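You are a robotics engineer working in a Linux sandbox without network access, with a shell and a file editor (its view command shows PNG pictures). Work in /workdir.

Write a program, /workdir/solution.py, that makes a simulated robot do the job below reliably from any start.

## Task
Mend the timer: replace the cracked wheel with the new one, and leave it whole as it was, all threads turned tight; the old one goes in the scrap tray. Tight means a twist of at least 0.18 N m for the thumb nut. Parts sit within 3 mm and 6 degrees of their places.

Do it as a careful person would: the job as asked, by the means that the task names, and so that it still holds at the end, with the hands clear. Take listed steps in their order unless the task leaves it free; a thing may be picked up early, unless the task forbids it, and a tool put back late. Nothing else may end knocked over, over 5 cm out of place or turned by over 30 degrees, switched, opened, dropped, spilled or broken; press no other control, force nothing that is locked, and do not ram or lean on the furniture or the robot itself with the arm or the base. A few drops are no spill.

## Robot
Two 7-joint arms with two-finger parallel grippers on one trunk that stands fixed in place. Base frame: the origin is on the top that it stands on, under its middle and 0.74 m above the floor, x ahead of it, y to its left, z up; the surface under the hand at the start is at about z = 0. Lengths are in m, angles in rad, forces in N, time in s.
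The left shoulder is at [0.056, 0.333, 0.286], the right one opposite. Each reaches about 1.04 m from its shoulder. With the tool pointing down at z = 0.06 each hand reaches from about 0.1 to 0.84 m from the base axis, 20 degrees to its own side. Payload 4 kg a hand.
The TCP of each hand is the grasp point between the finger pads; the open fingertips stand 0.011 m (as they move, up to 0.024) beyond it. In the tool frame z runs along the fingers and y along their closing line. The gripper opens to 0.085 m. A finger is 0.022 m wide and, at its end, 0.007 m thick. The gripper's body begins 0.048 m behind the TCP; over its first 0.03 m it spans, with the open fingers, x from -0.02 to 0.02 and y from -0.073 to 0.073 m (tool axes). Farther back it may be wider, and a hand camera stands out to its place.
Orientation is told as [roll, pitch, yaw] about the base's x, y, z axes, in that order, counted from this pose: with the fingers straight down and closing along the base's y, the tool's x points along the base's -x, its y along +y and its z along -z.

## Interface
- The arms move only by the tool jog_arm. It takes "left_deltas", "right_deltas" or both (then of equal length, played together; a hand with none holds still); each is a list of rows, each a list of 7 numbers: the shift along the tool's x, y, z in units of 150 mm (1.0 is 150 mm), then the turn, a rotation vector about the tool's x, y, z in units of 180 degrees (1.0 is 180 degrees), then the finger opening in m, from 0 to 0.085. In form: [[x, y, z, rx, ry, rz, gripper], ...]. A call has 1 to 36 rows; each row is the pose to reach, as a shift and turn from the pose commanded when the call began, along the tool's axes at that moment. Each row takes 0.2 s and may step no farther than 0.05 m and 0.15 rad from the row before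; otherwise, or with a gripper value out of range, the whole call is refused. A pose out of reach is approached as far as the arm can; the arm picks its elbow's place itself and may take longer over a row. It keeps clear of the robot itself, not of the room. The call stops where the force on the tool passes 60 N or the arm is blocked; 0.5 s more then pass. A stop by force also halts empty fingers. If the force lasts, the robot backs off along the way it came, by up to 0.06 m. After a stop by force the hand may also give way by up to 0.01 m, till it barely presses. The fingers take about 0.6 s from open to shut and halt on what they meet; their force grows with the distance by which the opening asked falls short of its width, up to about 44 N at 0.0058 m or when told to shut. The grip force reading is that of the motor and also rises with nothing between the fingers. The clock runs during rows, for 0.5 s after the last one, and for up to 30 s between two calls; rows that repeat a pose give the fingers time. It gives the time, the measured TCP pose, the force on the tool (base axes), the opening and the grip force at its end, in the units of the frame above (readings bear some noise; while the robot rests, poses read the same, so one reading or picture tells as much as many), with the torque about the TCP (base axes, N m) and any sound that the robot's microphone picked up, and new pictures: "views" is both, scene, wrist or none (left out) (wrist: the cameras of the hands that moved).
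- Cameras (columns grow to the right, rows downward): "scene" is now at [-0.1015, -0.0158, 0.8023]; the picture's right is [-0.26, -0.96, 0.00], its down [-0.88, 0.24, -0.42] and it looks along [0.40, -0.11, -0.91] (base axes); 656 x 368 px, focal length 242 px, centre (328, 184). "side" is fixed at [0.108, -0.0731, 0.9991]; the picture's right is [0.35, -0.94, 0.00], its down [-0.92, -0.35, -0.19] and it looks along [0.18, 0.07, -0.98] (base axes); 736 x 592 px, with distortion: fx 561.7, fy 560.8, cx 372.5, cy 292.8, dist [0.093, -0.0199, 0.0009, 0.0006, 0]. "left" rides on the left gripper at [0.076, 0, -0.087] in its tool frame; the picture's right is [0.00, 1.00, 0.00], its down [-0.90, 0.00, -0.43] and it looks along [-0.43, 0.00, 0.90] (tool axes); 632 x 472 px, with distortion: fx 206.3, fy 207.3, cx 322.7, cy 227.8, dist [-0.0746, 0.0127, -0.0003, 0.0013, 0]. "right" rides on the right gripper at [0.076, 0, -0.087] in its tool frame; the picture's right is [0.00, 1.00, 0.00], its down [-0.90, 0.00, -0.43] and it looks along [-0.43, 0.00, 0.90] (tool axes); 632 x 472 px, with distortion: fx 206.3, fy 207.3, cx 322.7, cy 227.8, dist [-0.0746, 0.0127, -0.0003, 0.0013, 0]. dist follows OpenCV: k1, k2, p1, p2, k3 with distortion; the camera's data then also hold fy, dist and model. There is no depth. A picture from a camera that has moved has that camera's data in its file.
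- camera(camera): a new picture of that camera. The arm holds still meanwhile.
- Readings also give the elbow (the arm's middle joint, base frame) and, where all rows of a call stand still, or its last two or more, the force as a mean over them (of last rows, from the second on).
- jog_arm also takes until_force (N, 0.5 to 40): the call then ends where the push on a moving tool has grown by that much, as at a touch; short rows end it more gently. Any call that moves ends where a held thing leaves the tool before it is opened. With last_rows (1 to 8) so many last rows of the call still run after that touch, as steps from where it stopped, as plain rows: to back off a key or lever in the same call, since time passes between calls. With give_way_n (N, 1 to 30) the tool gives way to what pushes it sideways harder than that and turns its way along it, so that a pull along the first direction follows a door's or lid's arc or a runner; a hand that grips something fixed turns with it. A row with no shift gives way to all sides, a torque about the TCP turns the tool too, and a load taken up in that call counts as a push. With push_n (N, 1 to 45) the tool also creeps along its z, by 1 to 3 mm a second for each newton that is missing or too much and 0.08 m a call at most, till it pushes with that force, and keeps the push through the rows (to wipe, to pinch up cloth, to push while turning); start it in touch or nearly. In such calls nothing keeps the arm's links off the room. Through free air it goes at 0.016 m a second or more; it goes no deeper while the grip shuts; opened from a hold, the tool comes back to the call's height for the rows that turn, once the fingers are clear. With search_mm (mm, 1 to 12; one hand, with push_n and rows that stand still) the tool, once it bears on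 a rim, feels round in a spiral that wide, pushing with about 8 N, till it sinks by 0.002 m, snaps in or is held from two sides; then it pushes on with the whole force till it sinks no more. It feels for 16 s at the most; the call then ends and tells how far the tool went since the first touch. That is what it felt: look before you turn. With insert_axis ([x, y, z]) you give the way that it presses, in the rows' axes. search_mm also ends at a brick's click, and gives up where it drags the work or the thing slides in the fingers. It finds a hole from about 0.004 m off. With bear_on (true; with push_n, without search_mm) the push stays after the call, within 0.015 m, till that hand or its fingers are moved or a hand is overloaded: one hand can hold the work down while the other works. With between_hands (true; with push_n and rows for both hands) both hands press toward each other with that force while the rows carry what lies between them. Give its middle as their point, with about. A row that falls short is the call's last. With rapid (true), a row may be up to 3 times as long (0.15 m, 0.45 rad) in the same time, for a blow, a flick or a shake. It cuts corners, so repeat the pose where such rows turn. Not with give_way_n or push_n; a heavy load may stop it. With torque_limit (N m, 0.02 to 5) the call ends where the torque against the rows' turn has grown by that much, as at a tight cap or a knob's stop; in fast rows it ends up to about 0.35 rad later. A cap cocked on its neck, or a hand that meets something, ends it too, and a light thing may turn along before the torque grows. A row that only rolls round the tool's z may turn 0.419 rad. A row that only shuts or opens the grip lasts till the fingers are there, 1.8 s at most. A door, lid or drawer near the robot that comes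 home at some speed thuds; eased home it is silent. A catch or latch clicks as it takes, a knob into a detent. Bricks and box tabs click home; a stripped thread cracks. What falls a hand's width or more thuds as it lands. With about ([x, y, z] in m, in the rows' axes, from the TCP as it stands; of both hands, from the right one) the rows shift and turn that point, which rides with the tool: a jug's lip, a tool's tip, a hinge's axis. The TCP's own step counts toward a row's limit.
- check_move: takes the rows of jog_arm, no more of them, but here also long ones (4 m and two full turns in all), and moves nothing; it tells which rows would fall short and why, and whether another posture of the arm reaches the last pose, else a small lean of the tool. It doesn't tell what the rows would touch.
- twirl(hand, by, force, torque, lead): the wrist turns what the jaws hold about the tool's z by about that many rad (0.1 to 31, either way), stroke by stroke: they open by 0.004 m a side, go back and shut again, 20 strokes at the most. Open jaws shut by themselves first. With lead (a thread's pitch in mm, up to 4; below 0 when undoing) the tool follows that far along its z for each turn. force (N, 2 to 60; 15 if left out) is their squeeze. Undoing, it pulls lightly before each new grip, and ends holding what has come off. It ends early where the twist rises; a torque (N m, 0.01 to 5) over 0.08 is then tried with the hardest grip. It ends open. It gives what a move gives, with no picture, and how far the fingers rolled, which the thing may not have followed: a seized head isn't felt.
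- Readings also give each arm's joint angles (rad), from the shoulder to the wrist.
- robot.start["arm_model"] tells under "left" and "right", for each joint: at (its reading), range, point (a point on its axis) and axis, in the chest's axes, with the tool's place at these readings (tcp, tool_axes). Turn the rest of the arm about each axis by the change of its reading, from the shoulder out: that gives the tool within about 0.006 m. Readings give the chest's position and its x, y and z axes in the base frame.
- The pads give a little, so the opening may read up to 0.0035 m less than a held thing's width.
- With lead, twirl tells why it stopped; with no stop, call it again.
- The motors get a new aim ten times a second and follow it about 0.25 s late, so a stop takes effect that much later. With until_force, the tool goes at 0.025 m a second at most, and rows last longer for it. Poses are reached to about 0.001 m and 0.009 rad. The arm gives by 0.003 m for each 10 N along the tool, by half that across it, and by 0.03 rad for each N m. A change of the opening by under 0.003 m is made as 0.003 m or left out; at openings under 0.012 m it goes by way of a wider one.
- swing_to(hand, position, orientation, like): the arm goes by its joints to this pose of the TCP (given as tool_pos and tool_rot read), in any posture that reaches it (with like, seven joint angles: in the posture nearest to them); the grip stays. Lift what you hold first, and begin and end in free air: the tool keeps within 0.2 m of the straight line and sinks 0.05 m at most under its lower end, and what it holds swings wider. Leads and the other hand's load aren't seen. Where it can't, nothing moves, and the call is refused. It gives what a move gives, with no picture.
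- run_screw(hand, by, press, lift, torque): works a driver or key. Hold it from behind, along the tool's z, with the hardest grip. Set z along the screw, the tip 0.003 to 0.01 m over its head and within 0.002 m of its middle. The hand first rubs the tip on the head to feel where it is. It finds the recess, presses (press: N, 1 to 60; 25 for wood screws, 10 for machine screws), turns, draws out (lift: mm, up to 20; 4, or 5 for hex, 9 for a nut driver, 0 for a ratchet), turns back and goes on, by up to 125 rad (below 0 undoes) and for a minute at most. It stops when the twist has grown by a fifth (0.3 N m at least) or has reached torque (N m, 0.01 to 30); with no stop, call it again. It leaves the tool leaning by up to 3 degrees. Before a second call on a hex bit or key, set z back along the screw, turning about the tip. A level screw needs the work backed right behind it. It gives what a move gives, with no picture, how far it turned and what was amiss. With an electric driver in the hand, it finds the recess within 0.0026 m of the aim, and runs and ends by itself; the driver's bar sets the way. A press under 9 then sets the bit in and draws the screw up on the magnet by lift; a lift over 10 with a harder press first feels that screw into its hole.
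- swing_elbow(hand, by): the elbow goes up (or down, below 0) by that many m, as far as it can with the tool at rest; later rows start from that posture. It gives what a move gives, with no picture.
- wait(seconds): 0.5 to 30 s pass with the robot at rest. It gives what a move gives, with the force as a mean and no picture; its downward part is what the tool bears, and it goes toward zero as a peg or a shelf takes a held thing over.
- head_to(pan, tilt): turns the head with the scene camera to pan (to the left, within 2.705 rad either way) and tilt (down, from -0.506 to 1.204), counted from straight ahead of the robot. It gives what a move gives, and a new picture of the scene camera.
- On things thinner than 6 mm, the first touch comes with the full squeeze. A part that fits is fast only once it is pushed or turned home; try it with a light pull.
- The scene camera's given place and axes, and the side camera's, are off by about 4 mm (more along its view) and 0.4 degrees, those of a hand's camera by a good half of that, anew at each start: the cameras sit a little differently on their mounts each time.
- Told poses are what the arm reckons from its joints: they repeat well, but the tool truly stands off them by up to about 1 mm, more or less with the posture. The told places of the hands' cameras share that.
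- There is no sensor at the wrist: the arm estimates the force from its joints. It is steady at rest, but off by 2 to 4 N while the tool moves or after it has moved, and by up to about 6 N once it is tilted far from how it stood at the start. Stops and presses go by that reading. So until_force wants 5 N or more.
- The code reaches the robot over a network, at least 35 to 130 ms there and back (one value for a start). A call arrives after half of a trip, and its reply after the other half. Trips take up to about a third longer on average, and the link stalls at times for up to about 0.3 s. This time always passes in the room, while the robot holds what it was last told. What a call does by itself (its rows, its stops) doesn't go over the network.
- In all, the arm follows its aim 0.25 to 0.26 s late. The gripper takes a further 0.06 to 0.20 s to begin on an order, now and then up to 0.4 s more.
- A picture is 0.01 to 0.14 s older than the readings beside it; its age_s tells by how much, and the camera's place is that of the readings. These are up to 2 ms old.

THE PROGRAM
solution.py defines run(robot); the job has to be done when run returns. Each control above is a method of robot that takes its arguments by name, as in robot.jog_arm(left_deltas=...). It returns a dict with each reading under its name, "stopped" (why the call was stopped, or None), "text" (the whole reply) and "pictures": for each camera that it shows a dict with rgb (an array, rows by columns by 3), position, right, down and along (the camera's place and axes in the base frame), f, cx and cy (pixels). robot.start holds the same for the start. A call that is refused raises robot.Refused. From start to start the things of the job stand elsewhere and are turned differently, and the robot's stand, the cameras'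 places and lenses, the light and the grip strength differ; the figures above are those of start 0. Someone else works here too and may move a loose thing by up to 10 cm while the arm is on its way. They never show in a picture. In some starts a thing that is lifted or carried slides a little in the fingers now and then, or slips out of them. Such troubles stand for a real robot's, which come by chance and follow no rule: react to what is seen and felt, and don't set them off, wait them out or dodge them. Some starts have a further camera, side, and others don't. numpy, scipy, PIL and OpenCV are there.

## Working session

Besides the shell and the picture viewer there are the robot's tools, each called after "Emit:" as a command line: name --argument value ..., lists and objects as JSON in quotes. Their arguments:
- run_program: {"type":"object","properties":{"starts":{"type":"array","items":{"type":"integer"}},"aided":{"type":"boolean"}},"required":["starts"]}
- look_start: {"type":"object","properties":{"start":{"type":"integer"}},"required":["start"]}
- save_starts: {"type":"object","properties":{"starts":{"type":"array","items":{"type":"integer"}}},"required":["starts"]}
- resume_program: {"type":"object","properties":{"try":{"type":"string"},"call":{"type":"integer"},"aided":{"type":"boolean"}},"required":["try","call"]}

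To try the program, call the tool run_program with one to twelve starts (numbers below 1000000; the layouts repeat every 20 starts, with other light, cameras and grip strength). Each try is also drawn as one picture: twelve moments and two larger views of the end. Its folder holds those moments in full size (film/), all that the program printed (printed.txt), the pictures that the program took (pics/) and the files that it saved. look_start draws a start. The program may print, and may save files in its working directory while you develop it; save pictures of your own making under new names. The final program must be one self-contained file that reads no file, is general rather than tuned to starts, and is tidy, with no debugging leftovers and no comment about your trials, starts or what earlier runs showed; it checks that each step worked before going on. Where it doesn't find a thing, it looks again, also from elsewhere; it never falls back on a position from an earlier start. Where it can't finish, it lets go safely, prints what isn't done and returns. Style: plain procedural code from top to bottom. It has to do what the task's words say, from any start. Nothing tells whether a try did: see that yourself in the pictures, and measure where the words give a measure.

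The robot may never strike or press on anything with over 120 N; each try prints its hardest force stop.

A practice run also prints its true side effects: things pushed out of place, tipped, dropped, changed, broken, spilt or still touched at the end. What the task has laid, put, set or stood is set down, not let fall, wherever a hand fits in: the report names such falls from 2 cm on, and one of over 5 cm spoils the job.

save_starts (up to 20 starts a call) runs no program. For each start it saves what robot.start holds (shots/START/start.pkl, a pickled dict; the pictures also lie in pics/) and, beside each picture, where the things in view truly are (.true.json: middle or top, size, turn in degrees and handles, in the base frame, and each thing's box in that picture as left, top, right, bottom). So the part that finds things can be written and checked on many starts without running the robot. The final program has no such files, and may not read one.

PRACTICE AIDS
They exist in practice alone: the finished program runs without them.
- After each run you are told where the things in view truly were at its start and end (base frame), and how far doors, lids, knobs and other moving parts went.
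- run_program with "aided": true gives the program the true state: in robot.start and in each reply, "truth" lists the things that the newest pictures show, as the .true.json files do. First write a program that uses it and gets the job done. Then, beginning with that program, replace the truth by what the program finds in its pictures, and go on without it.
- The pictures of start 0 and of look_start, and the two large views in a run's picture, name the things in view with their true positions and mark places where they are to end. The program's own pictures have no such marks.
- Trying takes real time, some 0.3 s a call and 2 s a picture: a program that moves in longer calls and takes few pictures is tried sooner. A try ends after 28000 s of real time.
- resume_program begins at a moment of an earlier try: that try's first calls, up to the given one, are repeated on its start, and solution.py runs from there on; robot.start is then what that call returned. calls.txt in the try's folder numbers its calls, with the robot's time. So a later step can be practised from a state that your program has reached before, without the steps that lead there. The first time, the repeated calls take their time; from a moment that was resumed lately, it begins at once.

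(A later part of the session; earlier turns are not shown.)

```bash
cd /workdir && ls dev && cmp solution.py dev/final_v3.py && echo same && wc -l solution.py dev/main.py && diff dev/main.py dev/main_v7.py
```

```text
build
cal.pkl
clear.py
ctx
ds.py
e1.py
e10.py
e11.py
e2.py
e3.py
e4.py
e5.py
e6.py
e7.py
e8.py
e9.py
final_v1.py
final_v2.py
final_v3.py
harness.py
kin.py
lg
lib0.py
main.py
main_v1.py
main_v2.py
main_v3.py
main_v4.py
main_v5.py
main_v6.py
main_v7.py
mont.py
t_chaos.py
t_chaos2.py
t_edge.py
t_flip.py
t_spin.py
t_stuck.py
t_tight.py
same
  1486 solution.py
  1508 dev/main.py
  2994 total
264c264
<                  blue=(abs(hue - 212) < 20) & (sat > 0.27) & (value > np.where(sat > 0.55, 28, 60)),
---
>                  blue=(abs(hue - 212) < 20) & (sat > 0.27) & (value > 60),
1008c1008
<     go(at_height(bridge["at"], CARRY), grip=gap_for(bridge))
---
>     go(aim(), grip=gap_for(bridge))
```

```bash
cd /workdir && sed -n 1,420p dev/main.py
```

```text
"""Mend the token timer: swap its cracked wheel for the new one and close it up again.

The right hand does the work, guided by its own camera. The left hand only holds the timer
down while the knob is pulled off. Lengths are in m, yaws in degrees. In the timer's own
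frame y runs along the bridge and x points from the lettering to the display.
"""
import cv2
import numpy as np
from scipy.ndimage import binary_closing, binary_fill_holes, binary_opening, gaussian_filter1d
from scipy.optimize import least_squares
from scipy.spatial.transform import Rotation

DOWN = np.diag([-1.0, 1.0, -1.0])       # tool axes with the fingers straight down, at yaw 0
UP = np.array([0.0, 0.0, 1.0])
OPEN = 0.085
CARRY = 0.11                            # TCP height at which a held part clears the timer
OVERVIEW = 0.32                         # TCP height from which the whole work area is in view
REST = {"left": (0.35, 0.6, 0.33), "right": (0.42, -0.15, 0.33)}
POSTURE = {"left": (-1.55, 0.86, -1.8, 1.5, 0.86, 1.8, 3.0),    # elbows out, play in the wrists
           "right": (0.16, 0.25, -0.39, 1.52, 0.1, 1.39, 2.58)}
BASE = {"left": np.array([0.06, 0.33, 0.0]), "right": np.array([0.06, -0.33, 0.0])}
MAST = np.array([0.04, 0.0, 0.0])
KEEP_OFF = {"left": 0.17, "right": 0.255}       # the upright right hand gets no nearer to a base
REACH = 0.69                            # and no farther from its own
AREA, AREA_HALF, CELL = np.array([0.3, 0.0, 0.0]), np.array([0.3, 0.5]), 0.002
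TABLE_COLOUR = np.array([120, 150, 118], np.float32)

TIP = (-30.0, 55.0)                     # the hand's leans before and after tipping a part over
BODY = np.array([(x, y, z) for xs, half, z in (((-0.02, 0.02), 0.07, -0.05), ((0.095,), 0.025, -0.075),
                                               ((-0.045, 0.045), 0.04, -0.15), ((-0.045, 0.045), 0.04, -0.25))
                 for x in xs for y in (-half, 0, half)])    # gripper, camera and wrist in tool axes

STUD = 0.08                             # from the arbor to each stud
STROKE = (40.0, -200.0)                 # the yaws between which the wrist turns a nut
LEAD = 0.001 * (STROKE[0] - STROKE[1]) / 360
TIGHT = 0.32                            # N m, well over the least twist that counts as tight
MARKS = ((0.048, 0.065, 0.035), (0.048, -0.065, 0.036))     # display and terminal block
MARK_HALF = np.array([0.013, 0.028])
BLOCKS = (((0.0, 0.0, 0.026), (0.065, 0.1)),                # chassis: middle of the top, half sizes
          *((mark, MARK_HALF) for mark in MARKS),
          *(((0.0, along, 0.045), (0.02, 0.02)) for along in (-0.046, 0.046)),        # gears
          *(((0.0, along, 0.067), (0.005, 0.005)) for along in (-STUD, 0.0, STUD)))     # pins
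TRAY_SIZE, TRAY_RIM, TRAY_FLOOR = np.array([0.13, 0.11]), 0.03, 0.004

# size: length and width; narrow: least width that it is known by from above; seat: height of the
# underside in the timer; hold: TCP over the underside in a grip; entry: underside's height over
# the seat where it meets its pin; slack: its height there when just set on; yaw: the hand's yaw
# at the seat; rings: (place along the part, radius) of its round edges.
NUT = dict(colour="yellow", size=(0.0255, 0.0255), narrow=0.014, height=0.014, seat=0.054,
           hold=0.027, entry=0.013, slack=0.0065, yaw=STROKE[0], rings=((0.0, 0.01255),))
KNOB = dict(colour="black", size=(0.0344, 0.0344), narrow=0.021, height=0.021, seat=0.055,
            hold=0.027, entry=0.012, slack=0.0015, yaw=55.0, rings=((0.0, 0.0171),))
BRIDGE = dict(colour="blue", size=(0.19, 0.04), narrow=0.03, height=0.008, seat=0.046,
              hold=0.0245, entry=0.021, slack=0.0, yaw=-90.0, rings=((STUD, 0.0042), (-STUD, 0.0042)))
WHEEL = dict(size=(0.052, 0.052), narrow=0.014, height=0.014, seat=0.03,
             hold=0.024, entry=0.037, slack=0.0, yaw=-90.0, rings=((0.0, 0.0256),))

S = {}                                  # what the program knows at the moment


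class Trouble(Exception):
    """A step did not work out."""


# ---------------------------------------------------------------- frames

def spin(yaw):
    return Rotation.from_euler("z", yaw, degrees=True).as_matrix()


def heading(vector):
    return np.degrees(np.arctan2(vector[1], vector[0]))


def wrap(angle, middle, period):
    return (angle - middle + period / 2) % period + middle - period / 2


def at_height(point, z):
    return np.array([point[0], point[1], z])


def apart(a, b):
    return np.hypot(a[0] - b[0], a[1] - b[1])


def on_timer(x, y, z):
    return S["timer"] + spin(S["timer yaw"]) @ [x, y, z]


def seat_of(part):
    return on_timer(0, part["along"], part["seat"])


def within_reach(point):
    """The nearest point that the upright right hand reaches without crowding an arm's base."""
    point, high = np.array(point, float), max(point[2] - CARRY, 0)
    for base, least, most in ((BASE["left"], KEEP_OFF["left"], np.inf),
                              (BASE["right"], KEEP_OFF["right"] + 0.6 * high, REACH - 0.27 * high)):
        distance = apart(point, base)
        point += at_height(point - base, 0) * (np.clip(distance, least, most) / distance - 1)
    return point


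def easy_yaw(point):
    """The yaw nearest to 0 that leaves the right wrist some play at this point."""
    return min(0, heading(point - BASE["right"]) - 40)


# ---------------------------------------------------------------- moving

def call(control, **arguments):
    S["now"] = getattr(S["robot"], control)(**arguments)
    return S["now"]


def measured(hand="right"):
    turn = Rotation.from_euler("xyz", S["now"][hand + "_tool_rot"]).as_matrix()
    return np.array(S["now"][hand + "_tool_pos"], float), turn @ DOWN


def tcp():
    return measured()[0]


def aim():
    return S["aim"]["right"][0]


def hand_yaw():
    """The right hand's yaw, in the turn that its last joint stands in."""
    wrist = np.degrees(S["now"]["right_joint angles"][6] - 1.7)
    return wrap(heading(S["aim"]["right"][1][:, 1]) - 90, wrist, 360)


def push(hand="right"):
    return S["now"][hand + "_contact_force"][2]


def heard(sound):
    return any("heard" in line and sound in line for line in S["now"]["text"].splitlines())


def play(hand, rows, goal, **guards):
    """Play the rows. Tell whether a guard stopped them; any other stop is trouble."""
    reply = call("jog_arm", **{hand + "_deltas": np.array(rows, float).tolist()}, **guards)
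    short = "out of reach" in reply["text"]
    S["aim"][hand] = measured(hand) if reply["stopped"] or short else goal
    S["grip"][hand] = rows[-1][6]
    part = S["held"]
    if part and ("left the tool" in (reply["stopped"] or "") or reply["right_width"] < 0.6 * S["width"]):
        S["held"], part["at"] = None, at_height(tcp(), 0)
        raise Trouble(f"the {part['name']} slipped out of the fingers")
    if reply["stopped"] and not guards:
        raise Trouble(f"the {hand} arm was stopped: {reply['stopped']}")
    position, axes = measured(hand)
    if short and (np.linalg.norm(position - goal[0]) > 0.003 or np.linalg.norm(axes - goal[1]) > 0.1):
        raise Trouble(f"the {hand} arm does not reach")
    return bool(reply["stopped"])


def move(hand, position, axes, grip=None, step=0.03, rest=0, **guards):
    """Move a hand along a straight line, then repeat the last row rest times."""
    position = np.array(position, float)
    grip = S["grip"][hand] if grip is None else grip
    start, start_axes = S["aim"][hand]
    shift = start_axes.T @ (position - start)
    turn = Rotation.from_matrix(start_axes.T @ axes).as_rotvec()
    count = max(np.linalg.norm(shift) / step, np.linalg.norm(turn) / 0.14)
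    count = int(np.clip(np.ceil(count), 1, 36 - rest))
    shares = np.minimum(np.arange(1, count + rest + 1) / count, 1)
    rows = [[*(shift * share / 0.15), *(turn * share / np.pi), grip] for share in shares]
    return play(hand, rows, (position, axes), **guards)


def go(position, yaw=None, grip=None, **options):
    """Move the right hand with its fingers down."""
    yaw = hand_yaw() if yaw is None else yaw
    if abs(yaw - hand_yaw()) > 170:
        go((aim() + position) / 2, (hand_yaw() + yaw) / 2, grip)
    return move("right", position, spin(yaw) @ S["lean"] @ DOWN, grip, **options)


def lean_for(point, yaw):
    """From now on lean the right hand so that its wrist stays within reach at this point."""
    shift = spin(-yaw) @ (within_reach(point) - point)
    S["lean"] = Rotation.from_rotvec(np.cross(UP, shift) / 0.3).as_matrix()


def pitch(angle):
    """A lean about the fingers' closing line; above 0 the wrist goes ahead and the camera up."""
    return Rotation.from_euler("y", angle, degrees=True).as_matrix()


def roll(yaw, grip, rise=0.0, step=20.0, **guards):
    """Set the fingers, then turn the right hand about its own axis."""
    angle = yaw - hand_yaw()
    count = int(max(1, np.ceil(abs(angle) / step)))
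    rows = [[0, 0, -rise * share / 0.15, 0, 0, -angle * share / 180, grip]
            for share in np.arange(count + 1) / count]
    goal = aim() + rise * UP, spin(angle) @ S["aim"]["right"][1]
    return play("right", rows, goal, **guards)


def lower(z, step=0.005):
    """Feel straight down to the height z. Tell whether something was met on the way."""
    target, yaw = at_height(aim(), z), hand_yaw()
    touched = np.inf
    while go(target, yaw, step=step, until_force=6):
        if touched - tcp()[2] < 0.0007:
            return True
        touched, step = tcp()[2], 0.0015
    return False


def line_up(position, yaw):
    """Come down to position; the last short steps take out what the arm stands off its aim."""
    go(at_height(position, aim()[2]), yaw)
    if lower(position[2] + 0.006):
        raise Trouble("something is in the way of the hand")
    for above in (0.004, 0.002, 0.0):
        S["aim"]["right"] = (aim() + tcp()) / 2, S["aim"]["right"][1]
        go(position + above * UP, yaw)
        note("line_up", (tcp() - position) * 1e3)  #D


def rise():
    if aim()[2] < CARRY - 0.001:
        go(at_height(aim(), CARRY), step=0.012)


def gap_for(part):
    return part["size"][1] + 0.012


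def closing_drop(gap):
    """How much farther the fingertips reach when shut than at this opening."""
    return 0.057 - np.sqrt(0.057 ** 2 - (gap / 2 - 0.005) ** 2)


# ---------------------------------------------------------------- pictures

def remount(picture, error):
    """Correct a picture's camera pose by a shift and a turn given in its own axes."""
    axes = np.column_stack([picture["right"], picture["down"], picture["along"]])
    right, down, along = (axes @ Rotation.from_rotvec(error[3:]).as_matrix()).T
    position = picture["position"] + axes @ error[:3]
    return dict(picture, position=position, right=right, down=down, along=along)


def with_colours(picture):
    """Add a mask for each colour, with the table top as the white balance."""
    rgb = np.asarray(picture["rgb"], np.float32)
    greenish = (rgb @ [-1, 1.8, -1] > 0) & (rgb[..., 1] > 60)
    gain = TABLE_COLOUR / np.median(rgb[greenish], axis=0) if greenish.any() else np.float32(1)
    balanced = cv2.GaussianBlur(rgb, (0, 0), 0.7) * gain
    red, green, blue = cv2.split(balanced)
    hue, sat, value = cv2.split(cv2.cvtColor(balanced, cv2.COLOR_RGB2HSV))
    table = (np.maximum(red, blue) < 0.865 * green) & (green > 50)
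    masks = dict(table=table, view=np.ones_like(table),
                 yellow=(abs(hue - 49) < 15) & (sat > 0.3) & (value > 60),
                 orange=(abs(hue - 24) < 9) & (sat > 0.38) & (value > 70),
                 red=((hue < 14) | (hue > 345)) & (sat > 0.4) & (value > 50),
                 blue=(abs(hue - 212) < 20) & (sat > 0.27) & (value > np.where(sat > 0.55, 28, 60)),
                 black=(value < 85) & ~table & ((sat < 0.5) | (value < 40)))
    for name, limit in (("dark", 105), ("grey", 140)):          # black, where it mirrors the light
        masks[name] = masks["black"] | (value < limit) & ~table & (sat < 0.25)
    return dict(picture, rgb=rgb, **{name: mask.astype(np.float32) for name, mask in masks.items()})


def look():
    picture = S["robot"].camera(camera="right")["pictures"]["right"]
    return with_colours(remount(picture, S["mount"]))


def project(picture, points):
    ray = np.asarray(points) - picture["position"]
    depth = np.maximum(ray @ picture["along"], 1e-3)
    x, y = ray @ picture["right"] / depth, ray @ picture["down"] / depth
    k1, k2, p1, p2, k3 = picture.get("dist", np.zeros(5))
    r2 = x * x + y * y
    scale = 1 + r2 * (k1 + r2 * (k2 + r2 * k3))
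    column = (x * scale + 2 * p1 * x * y + p2 * (r2 + 2 * x * x)) * picture["f"]
    row = (y * scale + p1 * (r2 + 2 * y * y) + 2 * p2 * x * y) * picture.get("fy", picture["f"])
    return np.stack([column + picture["cx"], row + picture["cy"]], -1)


def sample(picture, layer, points):
    pixels = np.clip(project(picture, points), -9, 9999).astype(np.float32)
    return cv2.remap(picture[layer], pixels[..., 0], pixels[..., 1], cv2.INTER_CUBIC)


def level_grid(centre, half, cell, yaw=0.0):
    """Points of a level grid round centre; its rows follow x and its columns y."""
    x, y = (np.arange(-round(h / cell), round(h / cell) + 1) * cell for h in half)
    grid = np.stack(np.meshgrid(x, y, [0.0], indexing="ij"), -1)[:, :, 0]
    return centre + grid @ spin(yaw).T


def peak(scores):
    """The best score, and its offset in cells from the middle of the array."""
    index = np.array(np.unravel_index(scores.argmax(), scores.shape))
    offset = index - (np.array(scores.shape) - 1) / 2
    for axis, line in enumerate((scores[:, index[1]], scores[index[0]])):
        if 0 < index[axis] < len(line) - 1:
            before, best, after = line[index[axis] - 1:index[axis] + 2]
            offset[axis] += (before - after) / (2 * (before - 2 * best + after) - 1e-9)
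    return scores.max(), np.append(offset, 0.0)


def on_level(picture, point, z):
    """Where the camera's ray through the point meets the height z."""
    ray = point - picture["position"]
    return picture["position"] + ray * (z - picture["position"][2]) / ray[2]


def blobs(picture, colour, z, least, most):
    """Patches of a colour whose length and width, taken at height z, lie between least and most.

    A thing that stands alone on the table is taken with its whole outline, glints included.
    A black one is also told from the shadows that it touches by its breadth.
    """
    grid = level_grid(at_height(AREA, z), AREA_HALF, CELL)
    coloured, table = (sample(picture, layer, grid) > 0.5 for layer in (colour, "table"))
    shades = sample(picture, "rgb", grid).max(axis=2)
    filled = binary_fill_holes(binary_closing(coloured, disc(5)))
    masks = [binary_opening(~table, disc(3)), binary_opening(filled, disc(0.6 * least[1] / CELL))]
    if colour == "black":
        dark, grey = (sample(picture, layer, grid) > 0.5 for layer in ("dark", "grey"))
        masks += [binary_opening(mask, disc(1.1 * least[0] / CELL)) for mask in (coloured, dark)]
        coloured = grey
    found = []
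    for mask in masks:
        for outline in cv2.findContours(mask.astype(np.uint8), cv2.RETR_LIST, cv2.CHAIN_APPROX_NONE)[0]:
            corners = cv2.boxPoints(cv2.minAreaRect(outline))[:, ::-1].astype(float) * CELL
            sides = sorted((corners[1] - corners[0], corners[2] - corners[1]), key=np.linalg.norm)[::-1]
            size, at = np.linalg.norm(sides, axis=1) + CELL, grid[0, 0] + [*corners.mean(axis=0), 0]
            cut_off = outline[..., 1].max() == len(mask) - 1
            known = any(apart(at, blob["at"]) < 0.015 for blob in found)
            if any(size < least) or any(size > most) or cut_off or known:
                continue
            inside = cv2.fillConvexPoly(np.zeros(mask.shape, np.uint8), cv2.convexHull(outline), 1)
            near, far = (cv2.dilate(inside, disc(cells)) for cells in (7, 13))
            if mask[inside > 0].mean() > 0.7 and coloured[inside > 0].mean() > 0.3:
                found.append(dict(at=at, yaw=heading(sides[0]), size=size, shade=shades[inside > 0].mean(),
                                  on_table=table[far > near].mean() > 0.4))
    return found


def disc(cells):
    return cv2.getStructuringElement(cv2.MORPH_ELLIPSE, (max(int(cells) // 2 * 2 + 1, 3),) * 2)


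def patches(picture, part, z, most=1.6):
    """Patches that may be the part, with its middle at height z. After a mishap it may stand on edge."""
    size, widths = np.array(part["size"]), {part["narrow"], part["height" if S["failures"] else "narrow"]}
    return [blob for width in widths
            for blob in blobs(picture, part["colour"], z, [0.75 * size[0], 0.8 * width], most * size)]


def trays(picture):
    return blobs(picture, "red", TRAY_RIM, 0.77 * TRAY_SIZE, 1.33 * TRAY_SIZE)


def find_ring(picture, guess, radius, span):
    """The middle of the level circle near guess that has the strongest edge."""
    cell = 0.0003
    image = sample(picture, "rgb", level_grid(guess, [radius + span + 3 * cell] * 2, cell))
    gx, gy = np.gradient(cv2.GaussianBlur(image, (0, 0), 1.0), axis=(0, 1))
    edges = np.dstack([(gx * gx).sum(2), 2 * (gx * gy).sum(2), (gy * gy).sum(2)])
    strength = np.sqrt(edges[..., 0] + edges[..., 2])
    edges /= (1 + strength * (1 + strength / 20))[..., None]
    x, y, _ = np.moveaxis(level_grid(np.zeros(3), [radius + 3 * cell] * 2, cell), -1, 0)
    r = np.hypot(x, y) + 1e-9
    ring = np.dstack([x * x, x * y, y * y]) * (np.exp(-0.5 * ((r - radius) / cell) ** 2) / r ** 2)[..., None]
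    scores = cv2.matchTemplate(edges.astype(np.float32), ring.astype(np.float32), cv2.TM_CCORR)
    return guess + peak(scores)[1] * cell


def fit_ring(picture, guess, radius, span, wall=0.0):
    """Fit a level circle to the edge near guess. Give its middle, or None if it fits badly.

    With wall, the side that faces the camera is looked for that much lower, at the foot.
    """
    centre = find_ring(picture, np.array(guess, float), radius, span)
    angles = np.linspace(0, 2 * np.pi, 120, endpoint=False)
    outward = np.column_stack([np.cos(angles), np.sin(angles), 0 * angles])
    design = np.column_stack([outward[:, :2], np.ones(len(angles))])
    across = np.linspace(-0.0012, 0.0012, 31)
    fitted = radius
    for _ in range(3):
        foot = np.outer(outward @ (centre - picture["position"]) < -radius, wall * UP)
        points = (centre - foot)[:, None] + outward[:, None] * (fitted + across)[:, None]
        slope = gaussian_filter1d(sample(picture, "rgb", points), 2, axis=1, order=1, mode="nearest")
        slope = np.linalg.norm(gaussian_filter1d(slope, 1.5, axis=0, mode="wrap"), axis=2)
        crest = np.maximum(slope - 0.7 * slope.max(axis=1, keepdims=True), 1e-9)
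        edge = crest @ across / crest.sum(axis=1)
        weights = np.ones(len(angles))
        for _ in range(6):
            change = np.linalg.lstsq(design * weights[:, None], edge * weights, rcond=None)[0]
            misfit = edge - design @ change
            weights = 1 / np.sqrt(1 + (misfit / 0.0002) ** 2)
        centre, fitted = centre + [change[0], change[1], 0], fitted + change[2]
    note("ring", centre, "r", round(fitted * 1e3, 2), "of", radius * 1e3, "misfit", round(np.median(abs(misfit)) * 1e3, 2))  #D
    if np.median(abs(misfit)) < 0.00035 and abs(fitted - radius) < 0.0012:
        return centre
    return None


def fit_rings(picture, part, at, yaw, span):
    """The part's round edges in a picture, for its underside at about at."""
    wall = part["height"] if part["colour"] == "black" else 0.0
    return [fit_ring(picture, at + spin(yaw) @ [along, 0, part["height"]], radius, span, wall)
            for along, radius in part["rings"]]


def triangulate(pictures, points):
    """The point nearest to the rays from each picture's camera through its point."""
    matrix, vector = np.zeros((3, 3)), np.zeros(3)
    for picture, point in zip(pictures, points):
```

```bash
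cd /workdir && sed -n 420,960p dev/main.py
```

```text
    for picture, point in zip(pictures, points):
        ray = point - picture["position"]
        across = np.eye(3) - np.outer(ray, ray) / (ray @ ray)
        matrix, vector = matrix + across, vector + across @ point
    return np.linalg.solve(matrix, vector)


def line_direction(picture, centre):
    """The yaw of the two dark lines on a wheel's face."""
    grid = level_grid(centre, (0.023, 0.023), 0.0005)
    offsets = (grid - centre)[..., :2]
    face = abs(np.linalg.norm(offsets, axis=2) - 0.016) < 0.007
    red = sample(picture, "rgb", grid)[face, 0]
    dark = np.maximum(0.85 * np.median(red) - red, 0)
    moments = (offsets[face].T * dark) @ offsets[face]
    return heading(np.linalg.eigh(moments)[1][:, 0])


# ---------------------------------------------------------------- the timer

def overviews(first):
    """Look down on the table from over first, then from other places, and map its free top."""
    for x, y in (first[:2] + [0.05, 0], (0.35, 0.0), (0.4, -0.15), (0.33, 0.18), (0.25, 0.05)):
        rise()
        go(within_reach([np.clip(x, 0.25, 0.38), np.clip(y, -0.12, 0.18), OVERVIEW]), 0, OPEN, rest=1)
        picture = look()
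        grid = level_grid(AREA, AREA_HALF, CELL)
        table = cv2.medianBlur((sample(picture, "table", grid) > 0.5).astype(np.uint8), 5)
        S["free"] = np.where(sample(picture, "view", grid) > 0.99, table, S.get("free", table))
        yield picture


def timer_in(picture):
    """The timer's middle and yaw: two nuts, the right way apart, with the blue bridge between."""
    nuts = [blob["at"] for blob in patches(picture, NUT, 0.064)]
    for a in nuts:
        for b in nuts:
            if b[1] > a[1] and abs(apart(a, b) - 2 * STUD) < 0.012:
                between = at_height(a, 0.054) + np.outer([0.2, 0.25, 0.3, 0.7, 0.75, 0.8], b - a)
                if sample(picture, "blue", between[None]).mean() > 0.6:
                    return at_height((a + b) / 2, 0), heading(b - a) - 90
    return None


def calibrate(pictures):
    """Fit the timer's pose and the camera's mounting error to views of the two nuts."""
    top = NUT["seat"] + NUT["height"]

    def misfit(values):
        pose, error = values[:3] / 1000, values[3:] / 1000
        misses = [project(remount(picture, error),
                          at_height(pose, top) + spin(np.degrees(pose[2])) @ [0, along, 0]) - pixel
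                  for picture, along, pixel in sightings]
        return np.concatenate([np.ravel(misses) / 0.3, values[3:] / 4])

    values = np.array([*S["timer"][:2], np.radians(S["timer yaw"]), 0, 0, 0, 0, 0, 0]) * 1000
    for span, drop in ((0.009, 0), (0.004, 0), (0.002, 1)):
        sightings = []
        for picture in pictures:
            corrected = remount(picture, values[3:] / 1000)
            for along in (-STUD, STUD):
                centre = fit_ring(corrected, on_timer(0, along, top), NUT["rings"][0][1], span)
                if centre is not None:
                    sightings.append((picture, along, project(corrected, centre)))
        if len(sightings) < 6:
            raise Trouble("the nuts are not seen well enough to measure the timer")
        fit = least_squares(misfit, values, loss="soft_l1", f_scale=2.0)
        values = fit.x
        S["timer"], S["timer yaw"] = at_height(values / 1000, 0), np.degrees(values[2] / 1000)
    note("calibrated", len(sightings), values, "rms px", fit.fun[:-6].std() * 0.3)  #D
    if fit.fun[:-6].std() > 2.5:
        raise Trouble("the views of the timer do not agree")
    S["mount"] = values[3:] / 1000


def view_timer():
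    rise()
    go(on_timer(0.045, 0, CARRY + 0.01), np.clip(S["timer yaw"], -60, 55), rest=1)
    return look()


def study_timer():
    """Find the whole timer, measure it from four sides and keep a picture to know it by."""
    S["mount"] = np.zeros(6)
    for picture in overviews(AREA):
        pose = timer_in(picture)
        if pose:
            S["timer"], S["timer yaw"] = pose
            break
    else:
        raise Trouble("the timer is not in sight")
    pictures = []
    for yaw in (-180, -125, -55, 0):
        go(within_reach(S["timer"] + spin(yaw) @ [0.035, 0, 0.14]), yaw, rest=1)
        pictures.append(look())
    calibrate(pictures)
    picture = view_timer()
    for along in (-STUD, STUD):
        place = on_timer(0, along, NUT["seat"])
        centre, = fit_rings(picture, NUT, place, 0, 0.004)
        if centre is None or apart(centre, place) > 0.001:
            raise Trouble("the timer moved while it was measured")
    S["marks"] = [sample(picture, "rgb", level_grid(on_timer(*mark), MARK_HALF, 0.0004, S["timer yaw"]))
                  for mark in MARKS]
    S["back"] = sample(picture, "rgb", level_grid(on_timer(MARKS[0][0], 0, MARKS[0][2]),
                                                  (0.016, 0.096), CELL, S["timer yaw"]))


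def mark_shifts(picture):
    """How far display and terminal block lie from where they should; None if they are not there."""
    shifts = []
    for mark, template in zip(MARKS, S["marks"]):
        image = sample(picture, "rgb", level_grid(on_timer(*mark), MARK_HALF + 0.01, 0.0004, S["timer yaw"]))
        score, offset = peak(cv2.matchTemplate(image, template, cv2.TM_CCOEFF_NORMED))
        note("mark", round(float(score), 3), offset * 0.4)  #D
        if score < 0.7:
            return None
        shifts.append(offset * 0.0004)
    return shifts


def seek_timer():
    """Find the timer anew by its display and terminal block."""
    for picture in overviews(S["timer"]):
        matches = []
        for yaw in S["timer yaw"] + np.arange(-45, 46, 3):
            image = sample(picture, "rgb", level_grid(on_timer(0, 0, MARKS[0][2]), (0.22, 0.26), CELL, yaw))
            score, offset = peak(cv2.matchTemplate(image, S["back"], cv2.TM_CCOEFF_NORMED))
            matches.append((score, yaw, offset * CELL - [MARKS[0][0], 0, 0]))
        score, yaw, offset = max(matches, key=lambda match: match[0])
        if score > 0.6:
            S["timer"], S["timer yaw"] = S["timer"] + spin(yaw) @ offset, yaw
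            return
    raise Trouble("the timer is not in sight")


def check_timer():
    """Bring the timer's pose up to date from close by. Give the last picture."""
    for _ in range(4):
        picture = view_timer()
        shifts = mark_shifts(picture)
        if shifts is None:
            if S["held"]:
                raise Trouble("the timer is not where it was")
            seek_timer()
            continue
        turn = (shifts[1][0] - shifts[0][0]) / (MARKS[0][1] - MARKS[1][1])
        shift = np.mean(shifts, axis=0) - [0, turn * MARKS[0][0], 0]
        S["timer"], S["timer yaw"] = on_timer(*shift), S["timer yaw"] + np.degrees(turn)
        note("timer", S["timer"], round(S["timer yaw"], 2))  #D
        if np.abs(shifts).max() < 0.002:
            return picture
    raise Trouble("the timer's place could not be made sure of")


# ---------------------------------------------------------------- loose parts

def room(points, free=None):
    """The distance from each point to the nearest thing on the table."""
    free = cv2.copyMakeBorder(S["free"] if free is None else free, 1, 1, 1, 1, cv2.BORDER_CONSTANT)
    distance = cv2.distanceTransform(free, cv2.DIST_L2, 5) * CELL
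    cells = np.round((np.asarray(points)[..., :2] - AREA[:2] + AREA_HALF) / CELL).astype(int) + 1
    cells = np.clip(cells, 0, np.array(free.shape) - 1)
    return distance[cells[..., 0], cells[..., 1]]


def mark_table(at, radius, value, free):
    cell = np.round((at[:2] - AREA[:2] + AREA_HALF) / CELL).astype(int)
    return cv2.circle(free, (int(cell[1]), int(cell[0])), int(radius / CELL), value, -1)


def mark_part(part, at, yaw, value, free):
    reach = max(part["size"][0] - part["size"][1], 0) / 2
    for along in np.linspace(-reach, reach, 9):
        mark_table(at + spin(yaw) @ [along, 0, 0], part["size"][1] / 2 + 0.009, value, free)
    return free


def crowding(positions, axes):
    """How much room the hand's body lacks at each of these TCP positions."""
    over_parts = mark_table(S["tray"]["at"], 0.1, 1, S["free"].copy())
    for part in S["parts"]:
        if part["at"] is not None:
            mark_part(part, part["at"], part["turn"], 1, over_parts)
    over_chassis = mark_table(S["timer"], 0.14, 1, over_parts.copy())
    over_bridge = over_chassis.copy()
    mark_part(BRIDGE, S["timer"], S["timer yaw"] + 90, 0, over_chassis)
    points = np.asarray(positions)[..., None, :] + BODY @ axes.T
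    rooms = np.select([points[..., 2] < 0.042, points[..., 2] < 0.085],
                      [room(points), room(points, over_chassis)], room(points, over_bridge))
    mast = np.hypot(np.maximum(points[..., 0] - MAST[0], 0), points[..., 1])
    return np.maximum(0.015 - rooms, 0).sum(axis=-1) + 5 * np.maximum(0.05 - mast, 0).sum(axis=-1)


def headroom(points):
    """The distance from each point to the nearest thing as large as the leaflet."""
    taken = np.pad(1 - S["free"], ((0, 50), (0, 0)), "edge")
    outside_core = cv2.distanceTransform(taken, cv2.DIST_L2, 5) * CELL < 0.095
    far = cv2.distanceTransform(outside_core.astype(np.uint8), cv2.DIST_L2, 5) * CELL > 0.135
    return room(points, S["free"] | far[:len(S["free"])])


def open_spots():
    """Places in easy reach whose way from the timer keeps off large things."""
    spots = level_grid(AREA, (0.14, 0.32), 0.01).reshape(-1, 3)
    right, left = (np.linalg.norm(spots - BASE[hand], axis=1) for hand in ("right", "left"))
    spots = spots[(right > KEEP_OFF["right"] + 0.01) & (right < REACH - 0.02)
                  & (left > KEEP_OFF["left"] + 0.02)]
    ways = S["timer"] + np.linspace(0.3, 1, 12)[:, None, None] * (spots - S["timer"])
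    clear = headroom(ways).min(axis=0)
    return spots[clear >= min(0.05, np.percentile(clear, 80))]


def free_spot(part):
    """A place and a hand's yaw for laying the part down near the timer with room all round."""
    free, bridge, spots = S["free"].copy(), S["bridge"], open_spots()
    if part is not bridge and bridge["at"] is None:
        mark_part(bridge, *free_spot(bridge), 0, free)
    if part["at"] is not None and not over_timer(part["at"]):
        mark_part(part, part["at"], part["turn"], 1, free)
    distance = np.linalg.norm(spots - on_timer(0, part["along"], 0), axis=1)
    distance += 3 * np.maximum(np.linalg.norm(spots - BASE["right"], axis=1) - (REACH - 0.11), 0)
    options = []
    for yaw in (-90, -135, -45, 0) if part is bridge else (-90,):
        reach = max(part["size"][0] / 2 - 0.02, 0)
        ends = [room(spots + spin(yaw) @ [share * reach, 0, 0], free) + 0.015 for share in (-1, -0.5, 0.5, 1)]
        clear = np.min([room(spots, free), *ends], axis=0)
        cost = distance + 20 * np.maximum(0.062 - clear, 0) + 10 * (clear < 0.04) + 0.1 * (yaw != -90)
        options.append((cost.min(), spots[cost.argmin()], yaw))
    _, spot, yaw = min(options, key=lambda option: option[0])
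    return spot, wrap(yaw, easy_yaw(spot) - 70, 180) if part is bridge else easy_yaw(spot)


def tipping_spot(part):
    """A place and a yaw at which the hand has room to lean to either side of the arm."""
    free, spots = mark_part(part, part["at"], 0, 1, S["free"].copy()), open_spots()
    outward, clear = spots - BASE["right"], room(spots, free)
    radius, bearing = np.linalg.norm(outward, axis=1), np.degrees(np.arctan2(outward[:, 1], outward[:, 0]))
    options = []
    for yaw in range(-90, -10, 10):
        lack = sum(crowding(spots + part["hold"] * UP, spin(yaw) @ pitch(angle) @ DOWN) for angle in TIP)
        wrists = spots + spin(yaw) @ pitch(TIP[0]) @ (0.25 * UP)
        unfit = ((abs(bearing - 100 - yaw) > 12) | (abs(radius - 0.44) > 0.12) | (clear < 0.04)
                 | (wrists[:, 0] < 0.15) & (wrists[:, 1] > 0))
        cost = 5 * lack + np.maximum(0.08 - clear, 0) + 100 * unfit
        options.append((cost.min(), spots[cost.argmin()], yaw))
    cost, spot, yaw = min(options, key=lambda option: option[0])
    note("tipping spot", cost, spot, yaw)  #D
    if cost > 100:
        raise Trouble(f"there is no room to turn the {part['name']} over")
    return spot, yaw


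def within(points, centre, yaw, half):
    return np.all(abs((points - centre) @ spin(yaw))[..., :2] < half, axis=-1)


def over_timer(point):
    return within(point, S["timer"], S["timer yaw"], (0.07, 0.105))


def pose_of(part):
    return (seat_of(part), S["timer yaw"] + 90) if part["at"] is None else (part["at"], part["turn"])


def heights(points, but):
    """How high the timer, the tray's rim and all parts but one stand at each point."""
    blocks = [(on_timer(*top), S["timer yaw"], half) for top, half in BLOCKS]
    for part in S["parts"]:
        if part is not but:
            at, turn = pose_of(part)
            blocks.append((at + part["height"] * UP, turn, np.array(part["size"]) / 2))
    tray = S["tray"]["at"], S["tray"]["yaw"]
    rim = within(points, *tray, TRAY_SIZE / 2) & ~within(points, *tray, TRAY_SIZE / 2 - 0.007)
    return np.max([rim * TRAY_RIM] + [within(points, *block) * block[0][2] for block in blocks], axis=0)


def best_grip(part, choices):
    """Of the (yaw, offset, cost) choices, the grip that leaves the hand the most room.

    Give its yaw, its offset along the part, and how high the fingertips are kept over the
    part's underside. A grip that has come to nothing counts as hindered.
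    """
    free = mark_part(part, part["at"], part["turn"], 1, S["free"].copy())
    floor = max(part["at"][2] - 0.012 * (part is S["bridge"]), 0)
    swept = np.arange(-0.011 if part is S["bridge"] else 0.003, 0.018, 0.007) + part["size"][1] / 2
    fingers = np.array([(x, y, 0) for x in (-0.012, -0.004, 0.004, 0.012) for y in (*swept, *-swept)])
    rated = []
    for yaw, offset, cost in choices:
        grip = part["at"] + spin(yaw) @ [offset, 0, 0]
        tips = grip + fingers @ spin(yaw).T
        tries = sum(apart(grip, at) < 0.012 and abs(wrap(yaw - turn, 0, 180)) < 25 for at, turn in S["tried"])
        hindered = max(heights(tips, part).max() - floor, 0) + 0.01 * tries
        cost += (10 * hindered + 8 * np.maximum(0.02 - room(tips, free), 0).mean()
                 + crowding(grip + part["hold"] * UP, spin(yaw) @ DOWN) + 5 * apart(within_reach(grip), grip))
        rated.append((cost, yaw, offset, hindered))
    note("best grip", np.round(min(rated), 3))  #D
    return min(rated)[1:]


def strange_patches(picture, part, z, most=1.6):
    """The patches that may be the part and are not known to be something else."""
    known = [pose_of(other)[0] + other["height"] / 2 * UP
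             for other in S["parts"] if other is not part and other["colour"] == part["colour"]]
    known += [on_timer(*MARKS[0])] if part["colour"] == "black" else []
    return [blob for blob in patches(picture, part, z, most)
            if all(apart(on_level(picture, blob["at"], point[2]), point) > 0.016 for point in known)]


def seek(part):
    """Look for a loose part from above. Give its rough place and the yaw of its patch.

    A patch amid the table top is taken at once. One on or beside the timer or the tray, which may
    be a shadow, or one that a closer look did not bear out, is taken when no view shows a better.
    """
    last, middle, found = part["at"], part["height"] / 2, []
    for picture in overviews(last):
        for blob in strange_patches(picture, part, middle):
            at = at_height(blob["at"], 0)
            if blob["on_table"] and apart(at, MAST) > 0.07:
                doubt = 0.0
            elif apart(at, S["timer"]) < 0.16 or apart(at, S["tray"]["at"]) < 0.09:
                doubt = 1 + blob["shade"] / 100 + 50 * max(0.9 * part["size"][1] - blob["size"][1], 0)
                raised = on_level(picture, blob["at"], 0.04 + middle) - middle * UP
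                at = raised if over_timer(raised) else at
            else:
                continue
            doubt += apart(at, last) + 2 * sum(apart(at, place) < 0.03 for place in S["mistaken"])
            found.append((doubt, at, blob["yaw"]))
        if any(doubt < 1 for doubt, _, _ in found):
            break
    if not found:
        raise Trouble(f"the {part['name']} is not in sight")
    return min(found, key=lambda sighting: sighting[0])[1:]


def find_new_wheel(wheel):
    wheel["at"] = seek(wheel)[0]


def opposite_views(at, across=None):
    """Two close pictures from opposite sides of a point, if need be across a given yaw."""
    views = level_grid(np.array([max(at[0], 0.15), at[1], CARRY]), (0.05, 0.05), 0.01).reshape(-1, 3)
    cost = np.linalg.norm(views - views.mean(axis=0), axis=1) + 3 * np.maximum(0.05 - headroom(views), 0)
    view = within_reach(views[cost.argmin()])
    side = easy_yaw(view) + (0, 0, 40, -35)[S["failures"] % 4]
    if across is not None:
        side = np.clip(wrap(across + 90, side, 180), -60, side + 50)
    pictures = []
    for yaw in sorted((side - 180, side), key=lambda yaw: abs(yaw - hand_yaw())):
        go(view, yaw, OPEN, rest=1)
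        pictures.append(look())
    return pictures


def rough_pose(pictures, part, at):
    """The middle of the part's underside and its yaw, from its patches near at; else None."""
    seen = []
    for picture in pictures:
        found = [blob for blob in strange_patches(picture, part, at[2] + part["height"] / 2, 2.0)
                 if apart(blob["at"], at) < 0.06]
        if not found:
            return None
        seen.append(min(found, key=lambda blob: apart(blob["at"], at)))
    at = triangulate(pictures, [blob["at"] for blob in seen]) - part["height"] / 2 * UP
    note("rough", at, [(round(blob["yaw"]), blob["size"]) for blob in seen])  #D
    return at, seen[0]["yaw"] + wrap(seen[1]["yaw"] - seen[0]["yaw"], 0, 180) / 2


def exact_pose(pictures, part, at, turn):
    """The same from the part's round edges; None if it does not lie level near at."""
    for span in (0.005, 0.002):
        rings = [fit_rings(picture, part, at, turn, span) for picture in pictures]
        if any(centre is None for centres in rings for centre in centres):
            return None
        centres = [triangulate(pictures, pair) for pair in zip(*rings)]
        at = np.mean(centres, axis=0) - part["height"] * UP
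        if len(centres) == 2:
            turn = heading(centres[0] - centres[1])
    top, colour = at + part["height"] * UP, "grey" if part["colour"] == "black" else part["colour"]
    face = level_grid(top, [part["size"][1] / 3] * 2, 0.001)
    if max(sample(picture, colour, face).mean() for picture in pictures) < 0.4:
        return None
    if colour == "orange":
        turn = line_direction(pictures[-1], top)
    note("measured", part["name"], at, round(turn, 1))  #D
    return at, turn


def edge_yaw(part, at):
    """The yaw of the axis of a round part that stands on its edge, seen from above; else None."""
    yaws = easy_yaw(at) - np.arange(0, 181, 45)
    views = np.array([at_height(at, CARRY) + spin(yaw) @ [0.076, 0, 0] for yaw in yaws])
    best = np.minimum(headroom(views), 0.08).argmax()
    go(within_reach(views[best]), yaws[best], OPEN, rest=1)
    found = patches(look(), part, part["size"][0] * 0.6)
    note("from above", [(blob["at"], round(blob["yaw"]), blob["size"]) for blob in found if apart(blob["at"], at) < 0.03])  #D
    for blob in found:
        if apart(blob["at"], at) < 0.02 and blob["size"][1] < 0.82 * part["size"][1]:
            return blob["yaw"] + 90
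    return None


def dark_share(pictures, part, inner, outer):
    """The share of a ring on the part's upper face that is much darker than that face."""
    top, half = part["at"] + part["height"] * UP, 0.4 * part["size"][1]
    grid = level_grid(top, (half, half), 0.0005)
    radius = np.linalg.norm(grid - top, axis=2)
    reds = [sample(picture, "rgb", grid)[..., 0] for picture in pictures]
    return max(np.mean(red[(radius >= inner) & (radius < outer)] < 0.6 * np.median(red[radius < half]) - 3)
               for red in reds)


def upside_down(pictures, part):
    """Upside down, the knob shows its bore, and the new wheel does not show its two lines."""
    if S.pop("force flip", False): return True  #D
    note("dark", part["name"], dark_share(pictures, part, 0.0, 0.004), dark_share(pictures, part, 0.009, 0.02) if part["size"][1] > 0.05 else "")  #D
    if part["colour"] == "black":
        return dark_share(pictures, part, 0.0, 0.004) > 0.5
    return part["colour"] == "orange" and dark_share(pictures, part, 0.009, 0.02) < 0.02


def over_seat(part, pose):
    """How far a part in this pose stands over its seat; None if that is not on its pin."""
    seat = seat_of(part)
    if pose and apart(pose[0], seat) < 0.005 and -0.004 < pose[0][2] - seat[2] < part["slack"] + 0.004:
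        if part is not S["bridge"] or abs(wrap(pose[1] - S["timer yaw"] - 90, 0, 180)) < 4:
            part["turn"] = pose[1]
            return pose[0][2] - seat[2]
    return None


def height_on_pin(part):
    """How far a part is seen to stand over its seat; None if it is not seen on its pin."""
    seat, turn = seat_of(part), S["timer yaw"] + 90
    if part is S["bridge"]:
        return over_seat(part, rough_pose(opposite_views(seat, turn), part, seat))
    return over_seat(part, exact_pose(opposite_views(seat), part, seat + part["slack"] / 3 * UP, turn))


def find_tray():
    """Find the scrap tray from above."""
    for picture in overviews(S["tray"].get("at", S["timer"])):
        found = [blob for blob in trays(picture) if blob["on_table"]]
        if found:
            S["tray"] = found[0]
            note("tray", S["tray"])  #D
            return
    raise Trouble("the scrap tray is not in sight")


# ---------------------------------------------------------------- holding

def check_grip(part):
    if abs(S["now"]["right_width"] - part["size"][1]) > 0.004:
        raise Trouble(f"the fingers did not close on the {part['name']}")


def close_on(part):
    go(aim(), grip=0.0)
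    check_grip(part)


def take(part, offset=0.0):
    """From now on watch that the part stays in the fingers, which hold it offset from its middle."""
    S["held"], S["width"], S["offset"] = part, S["now"]["right_width"], offset


def reach_for(part, at, yaw):
    """Bring the open fingers down round a part whose underside is at at."""
    rise()
    go(at_height(at, CARRY), yaw, gap_for(part))
    line_up(at + part["hold"] * UP, yaw)


def let_go():
    S["held"] = None
    if S["grip"]["right"] < 0.01:
        go(aim(), grip=min(S["now"]["right_width"] + 0.012, OPEN))
    rise()
    S["lean"] = np.eye(3)


def locate(part):
    """Find and measure a loose part, and tell how it lies. On its pin it no longer counts as loose."""
    if apart(part["at"], seat_of(part)) < 0.02 and height_on_pin(part) is not None:
        part["at"] = None
        return "on its pin"
    sighted, yaw = seek(part)
    pictures = opposite_views(sighted, yaw if part is S["bridge"] else None)
    rough = rough_pose(pictures, part, sighted)
    if rough is None or not -0.012 < rough[0][2] < 0.08:
        S["mistaken"].append(sighted)
        raise Trouble(f"the {part['name']} is not where it was seen")
    exact = exact_pose(pictures, part, *rough)
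    if over_seat(part, exact) is not None:
        part["at"] = None
        return "on its pin"
    at, turn = exact or rough
    on_table = rough[0][2] < part["size"][1] / 2 + 0.01 and part is not S["bridge"] and not over_timer(at)
    under = np.median(heights(level_grid(at, [part["size"][1] / 3] * 2, 0.002), part))
    part["at"] = at_height(at, 0.0 if on_table else max(at[2], min(under, at[2] + 0.01), 0.0))
    if on_table and (exact is None or rough[0][2] > 0.002):
        axis = edge_yaw(part, rough[0])
        if axis is not None:
            part["at"], part["turn"] = at_height(rough[0], 0), wrap(axis, part["turn"], 180)
            return "on edge"
    if part["colour"] in ("blue", "orange"):
        part["turn"] = turn
    if exact is None or abs(at[2]) > 0.006 or apart(within_reach(at), at) > 0.008:
        return "awkwardly"
    part["at"] = at_height(at, 0)
    return "upside down" if upside_down(pictures, part) else "flat" if at[2] < 0.003 else "awkwardly"


def grab(part, yaw, offset=0.0):
    """Pick up a part whose place is only roughly known, feeling the way down and up."""
    gap, along = gap_for(part) + 0.004, spin(yaw) @ S["lean"] @ DOWN[:, 2]
    target = part["at"] + spin(yaw) @ [offset, 0, part["hold"] - 0.002] - 0.012 * at_height(along, 0)
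    target[2] -= 0.012 * (part is S["bridge"])
    S["tried"].append((target, yaw))
    go(at_height(target, CARRY + 0.01), yaw, gap)
    touched, lowest = lower(target[2] + 0.008) or lower(target[2], 0.002), aim()
    for width in (part["size"][1] - 0.008, 0.0):
        if touched:
            go(lowest + (closing_drop(gap) - closing_drop(width)) * UP)
        go(aim(), grip=width)
        if S["now"]["right_width"] > width + 0.002:
            break
    go(aim(), grip=0.0)
    if not part["height"] - 0.004 < S["now"]["right_width"] < part["size"][1] + 0.008:
        raise Trouble(f"the fingers did not close on the {part['name']}")
    take(part, offset)
    part["skew"], S["width"] = yaw - part["turn"], part["height"]       # lifted, it may turn onto its faces
    if go(aim() + 0.03 * UP, step=0.005, until_force=10):
        lower(target[2])
        let_go()
        raise Trouble(f"the {part['name']} is caught on something")
    S["tried"].clear()
    go(at_height(aim(), CARRY + 0.03))
    take(part, offset)
```

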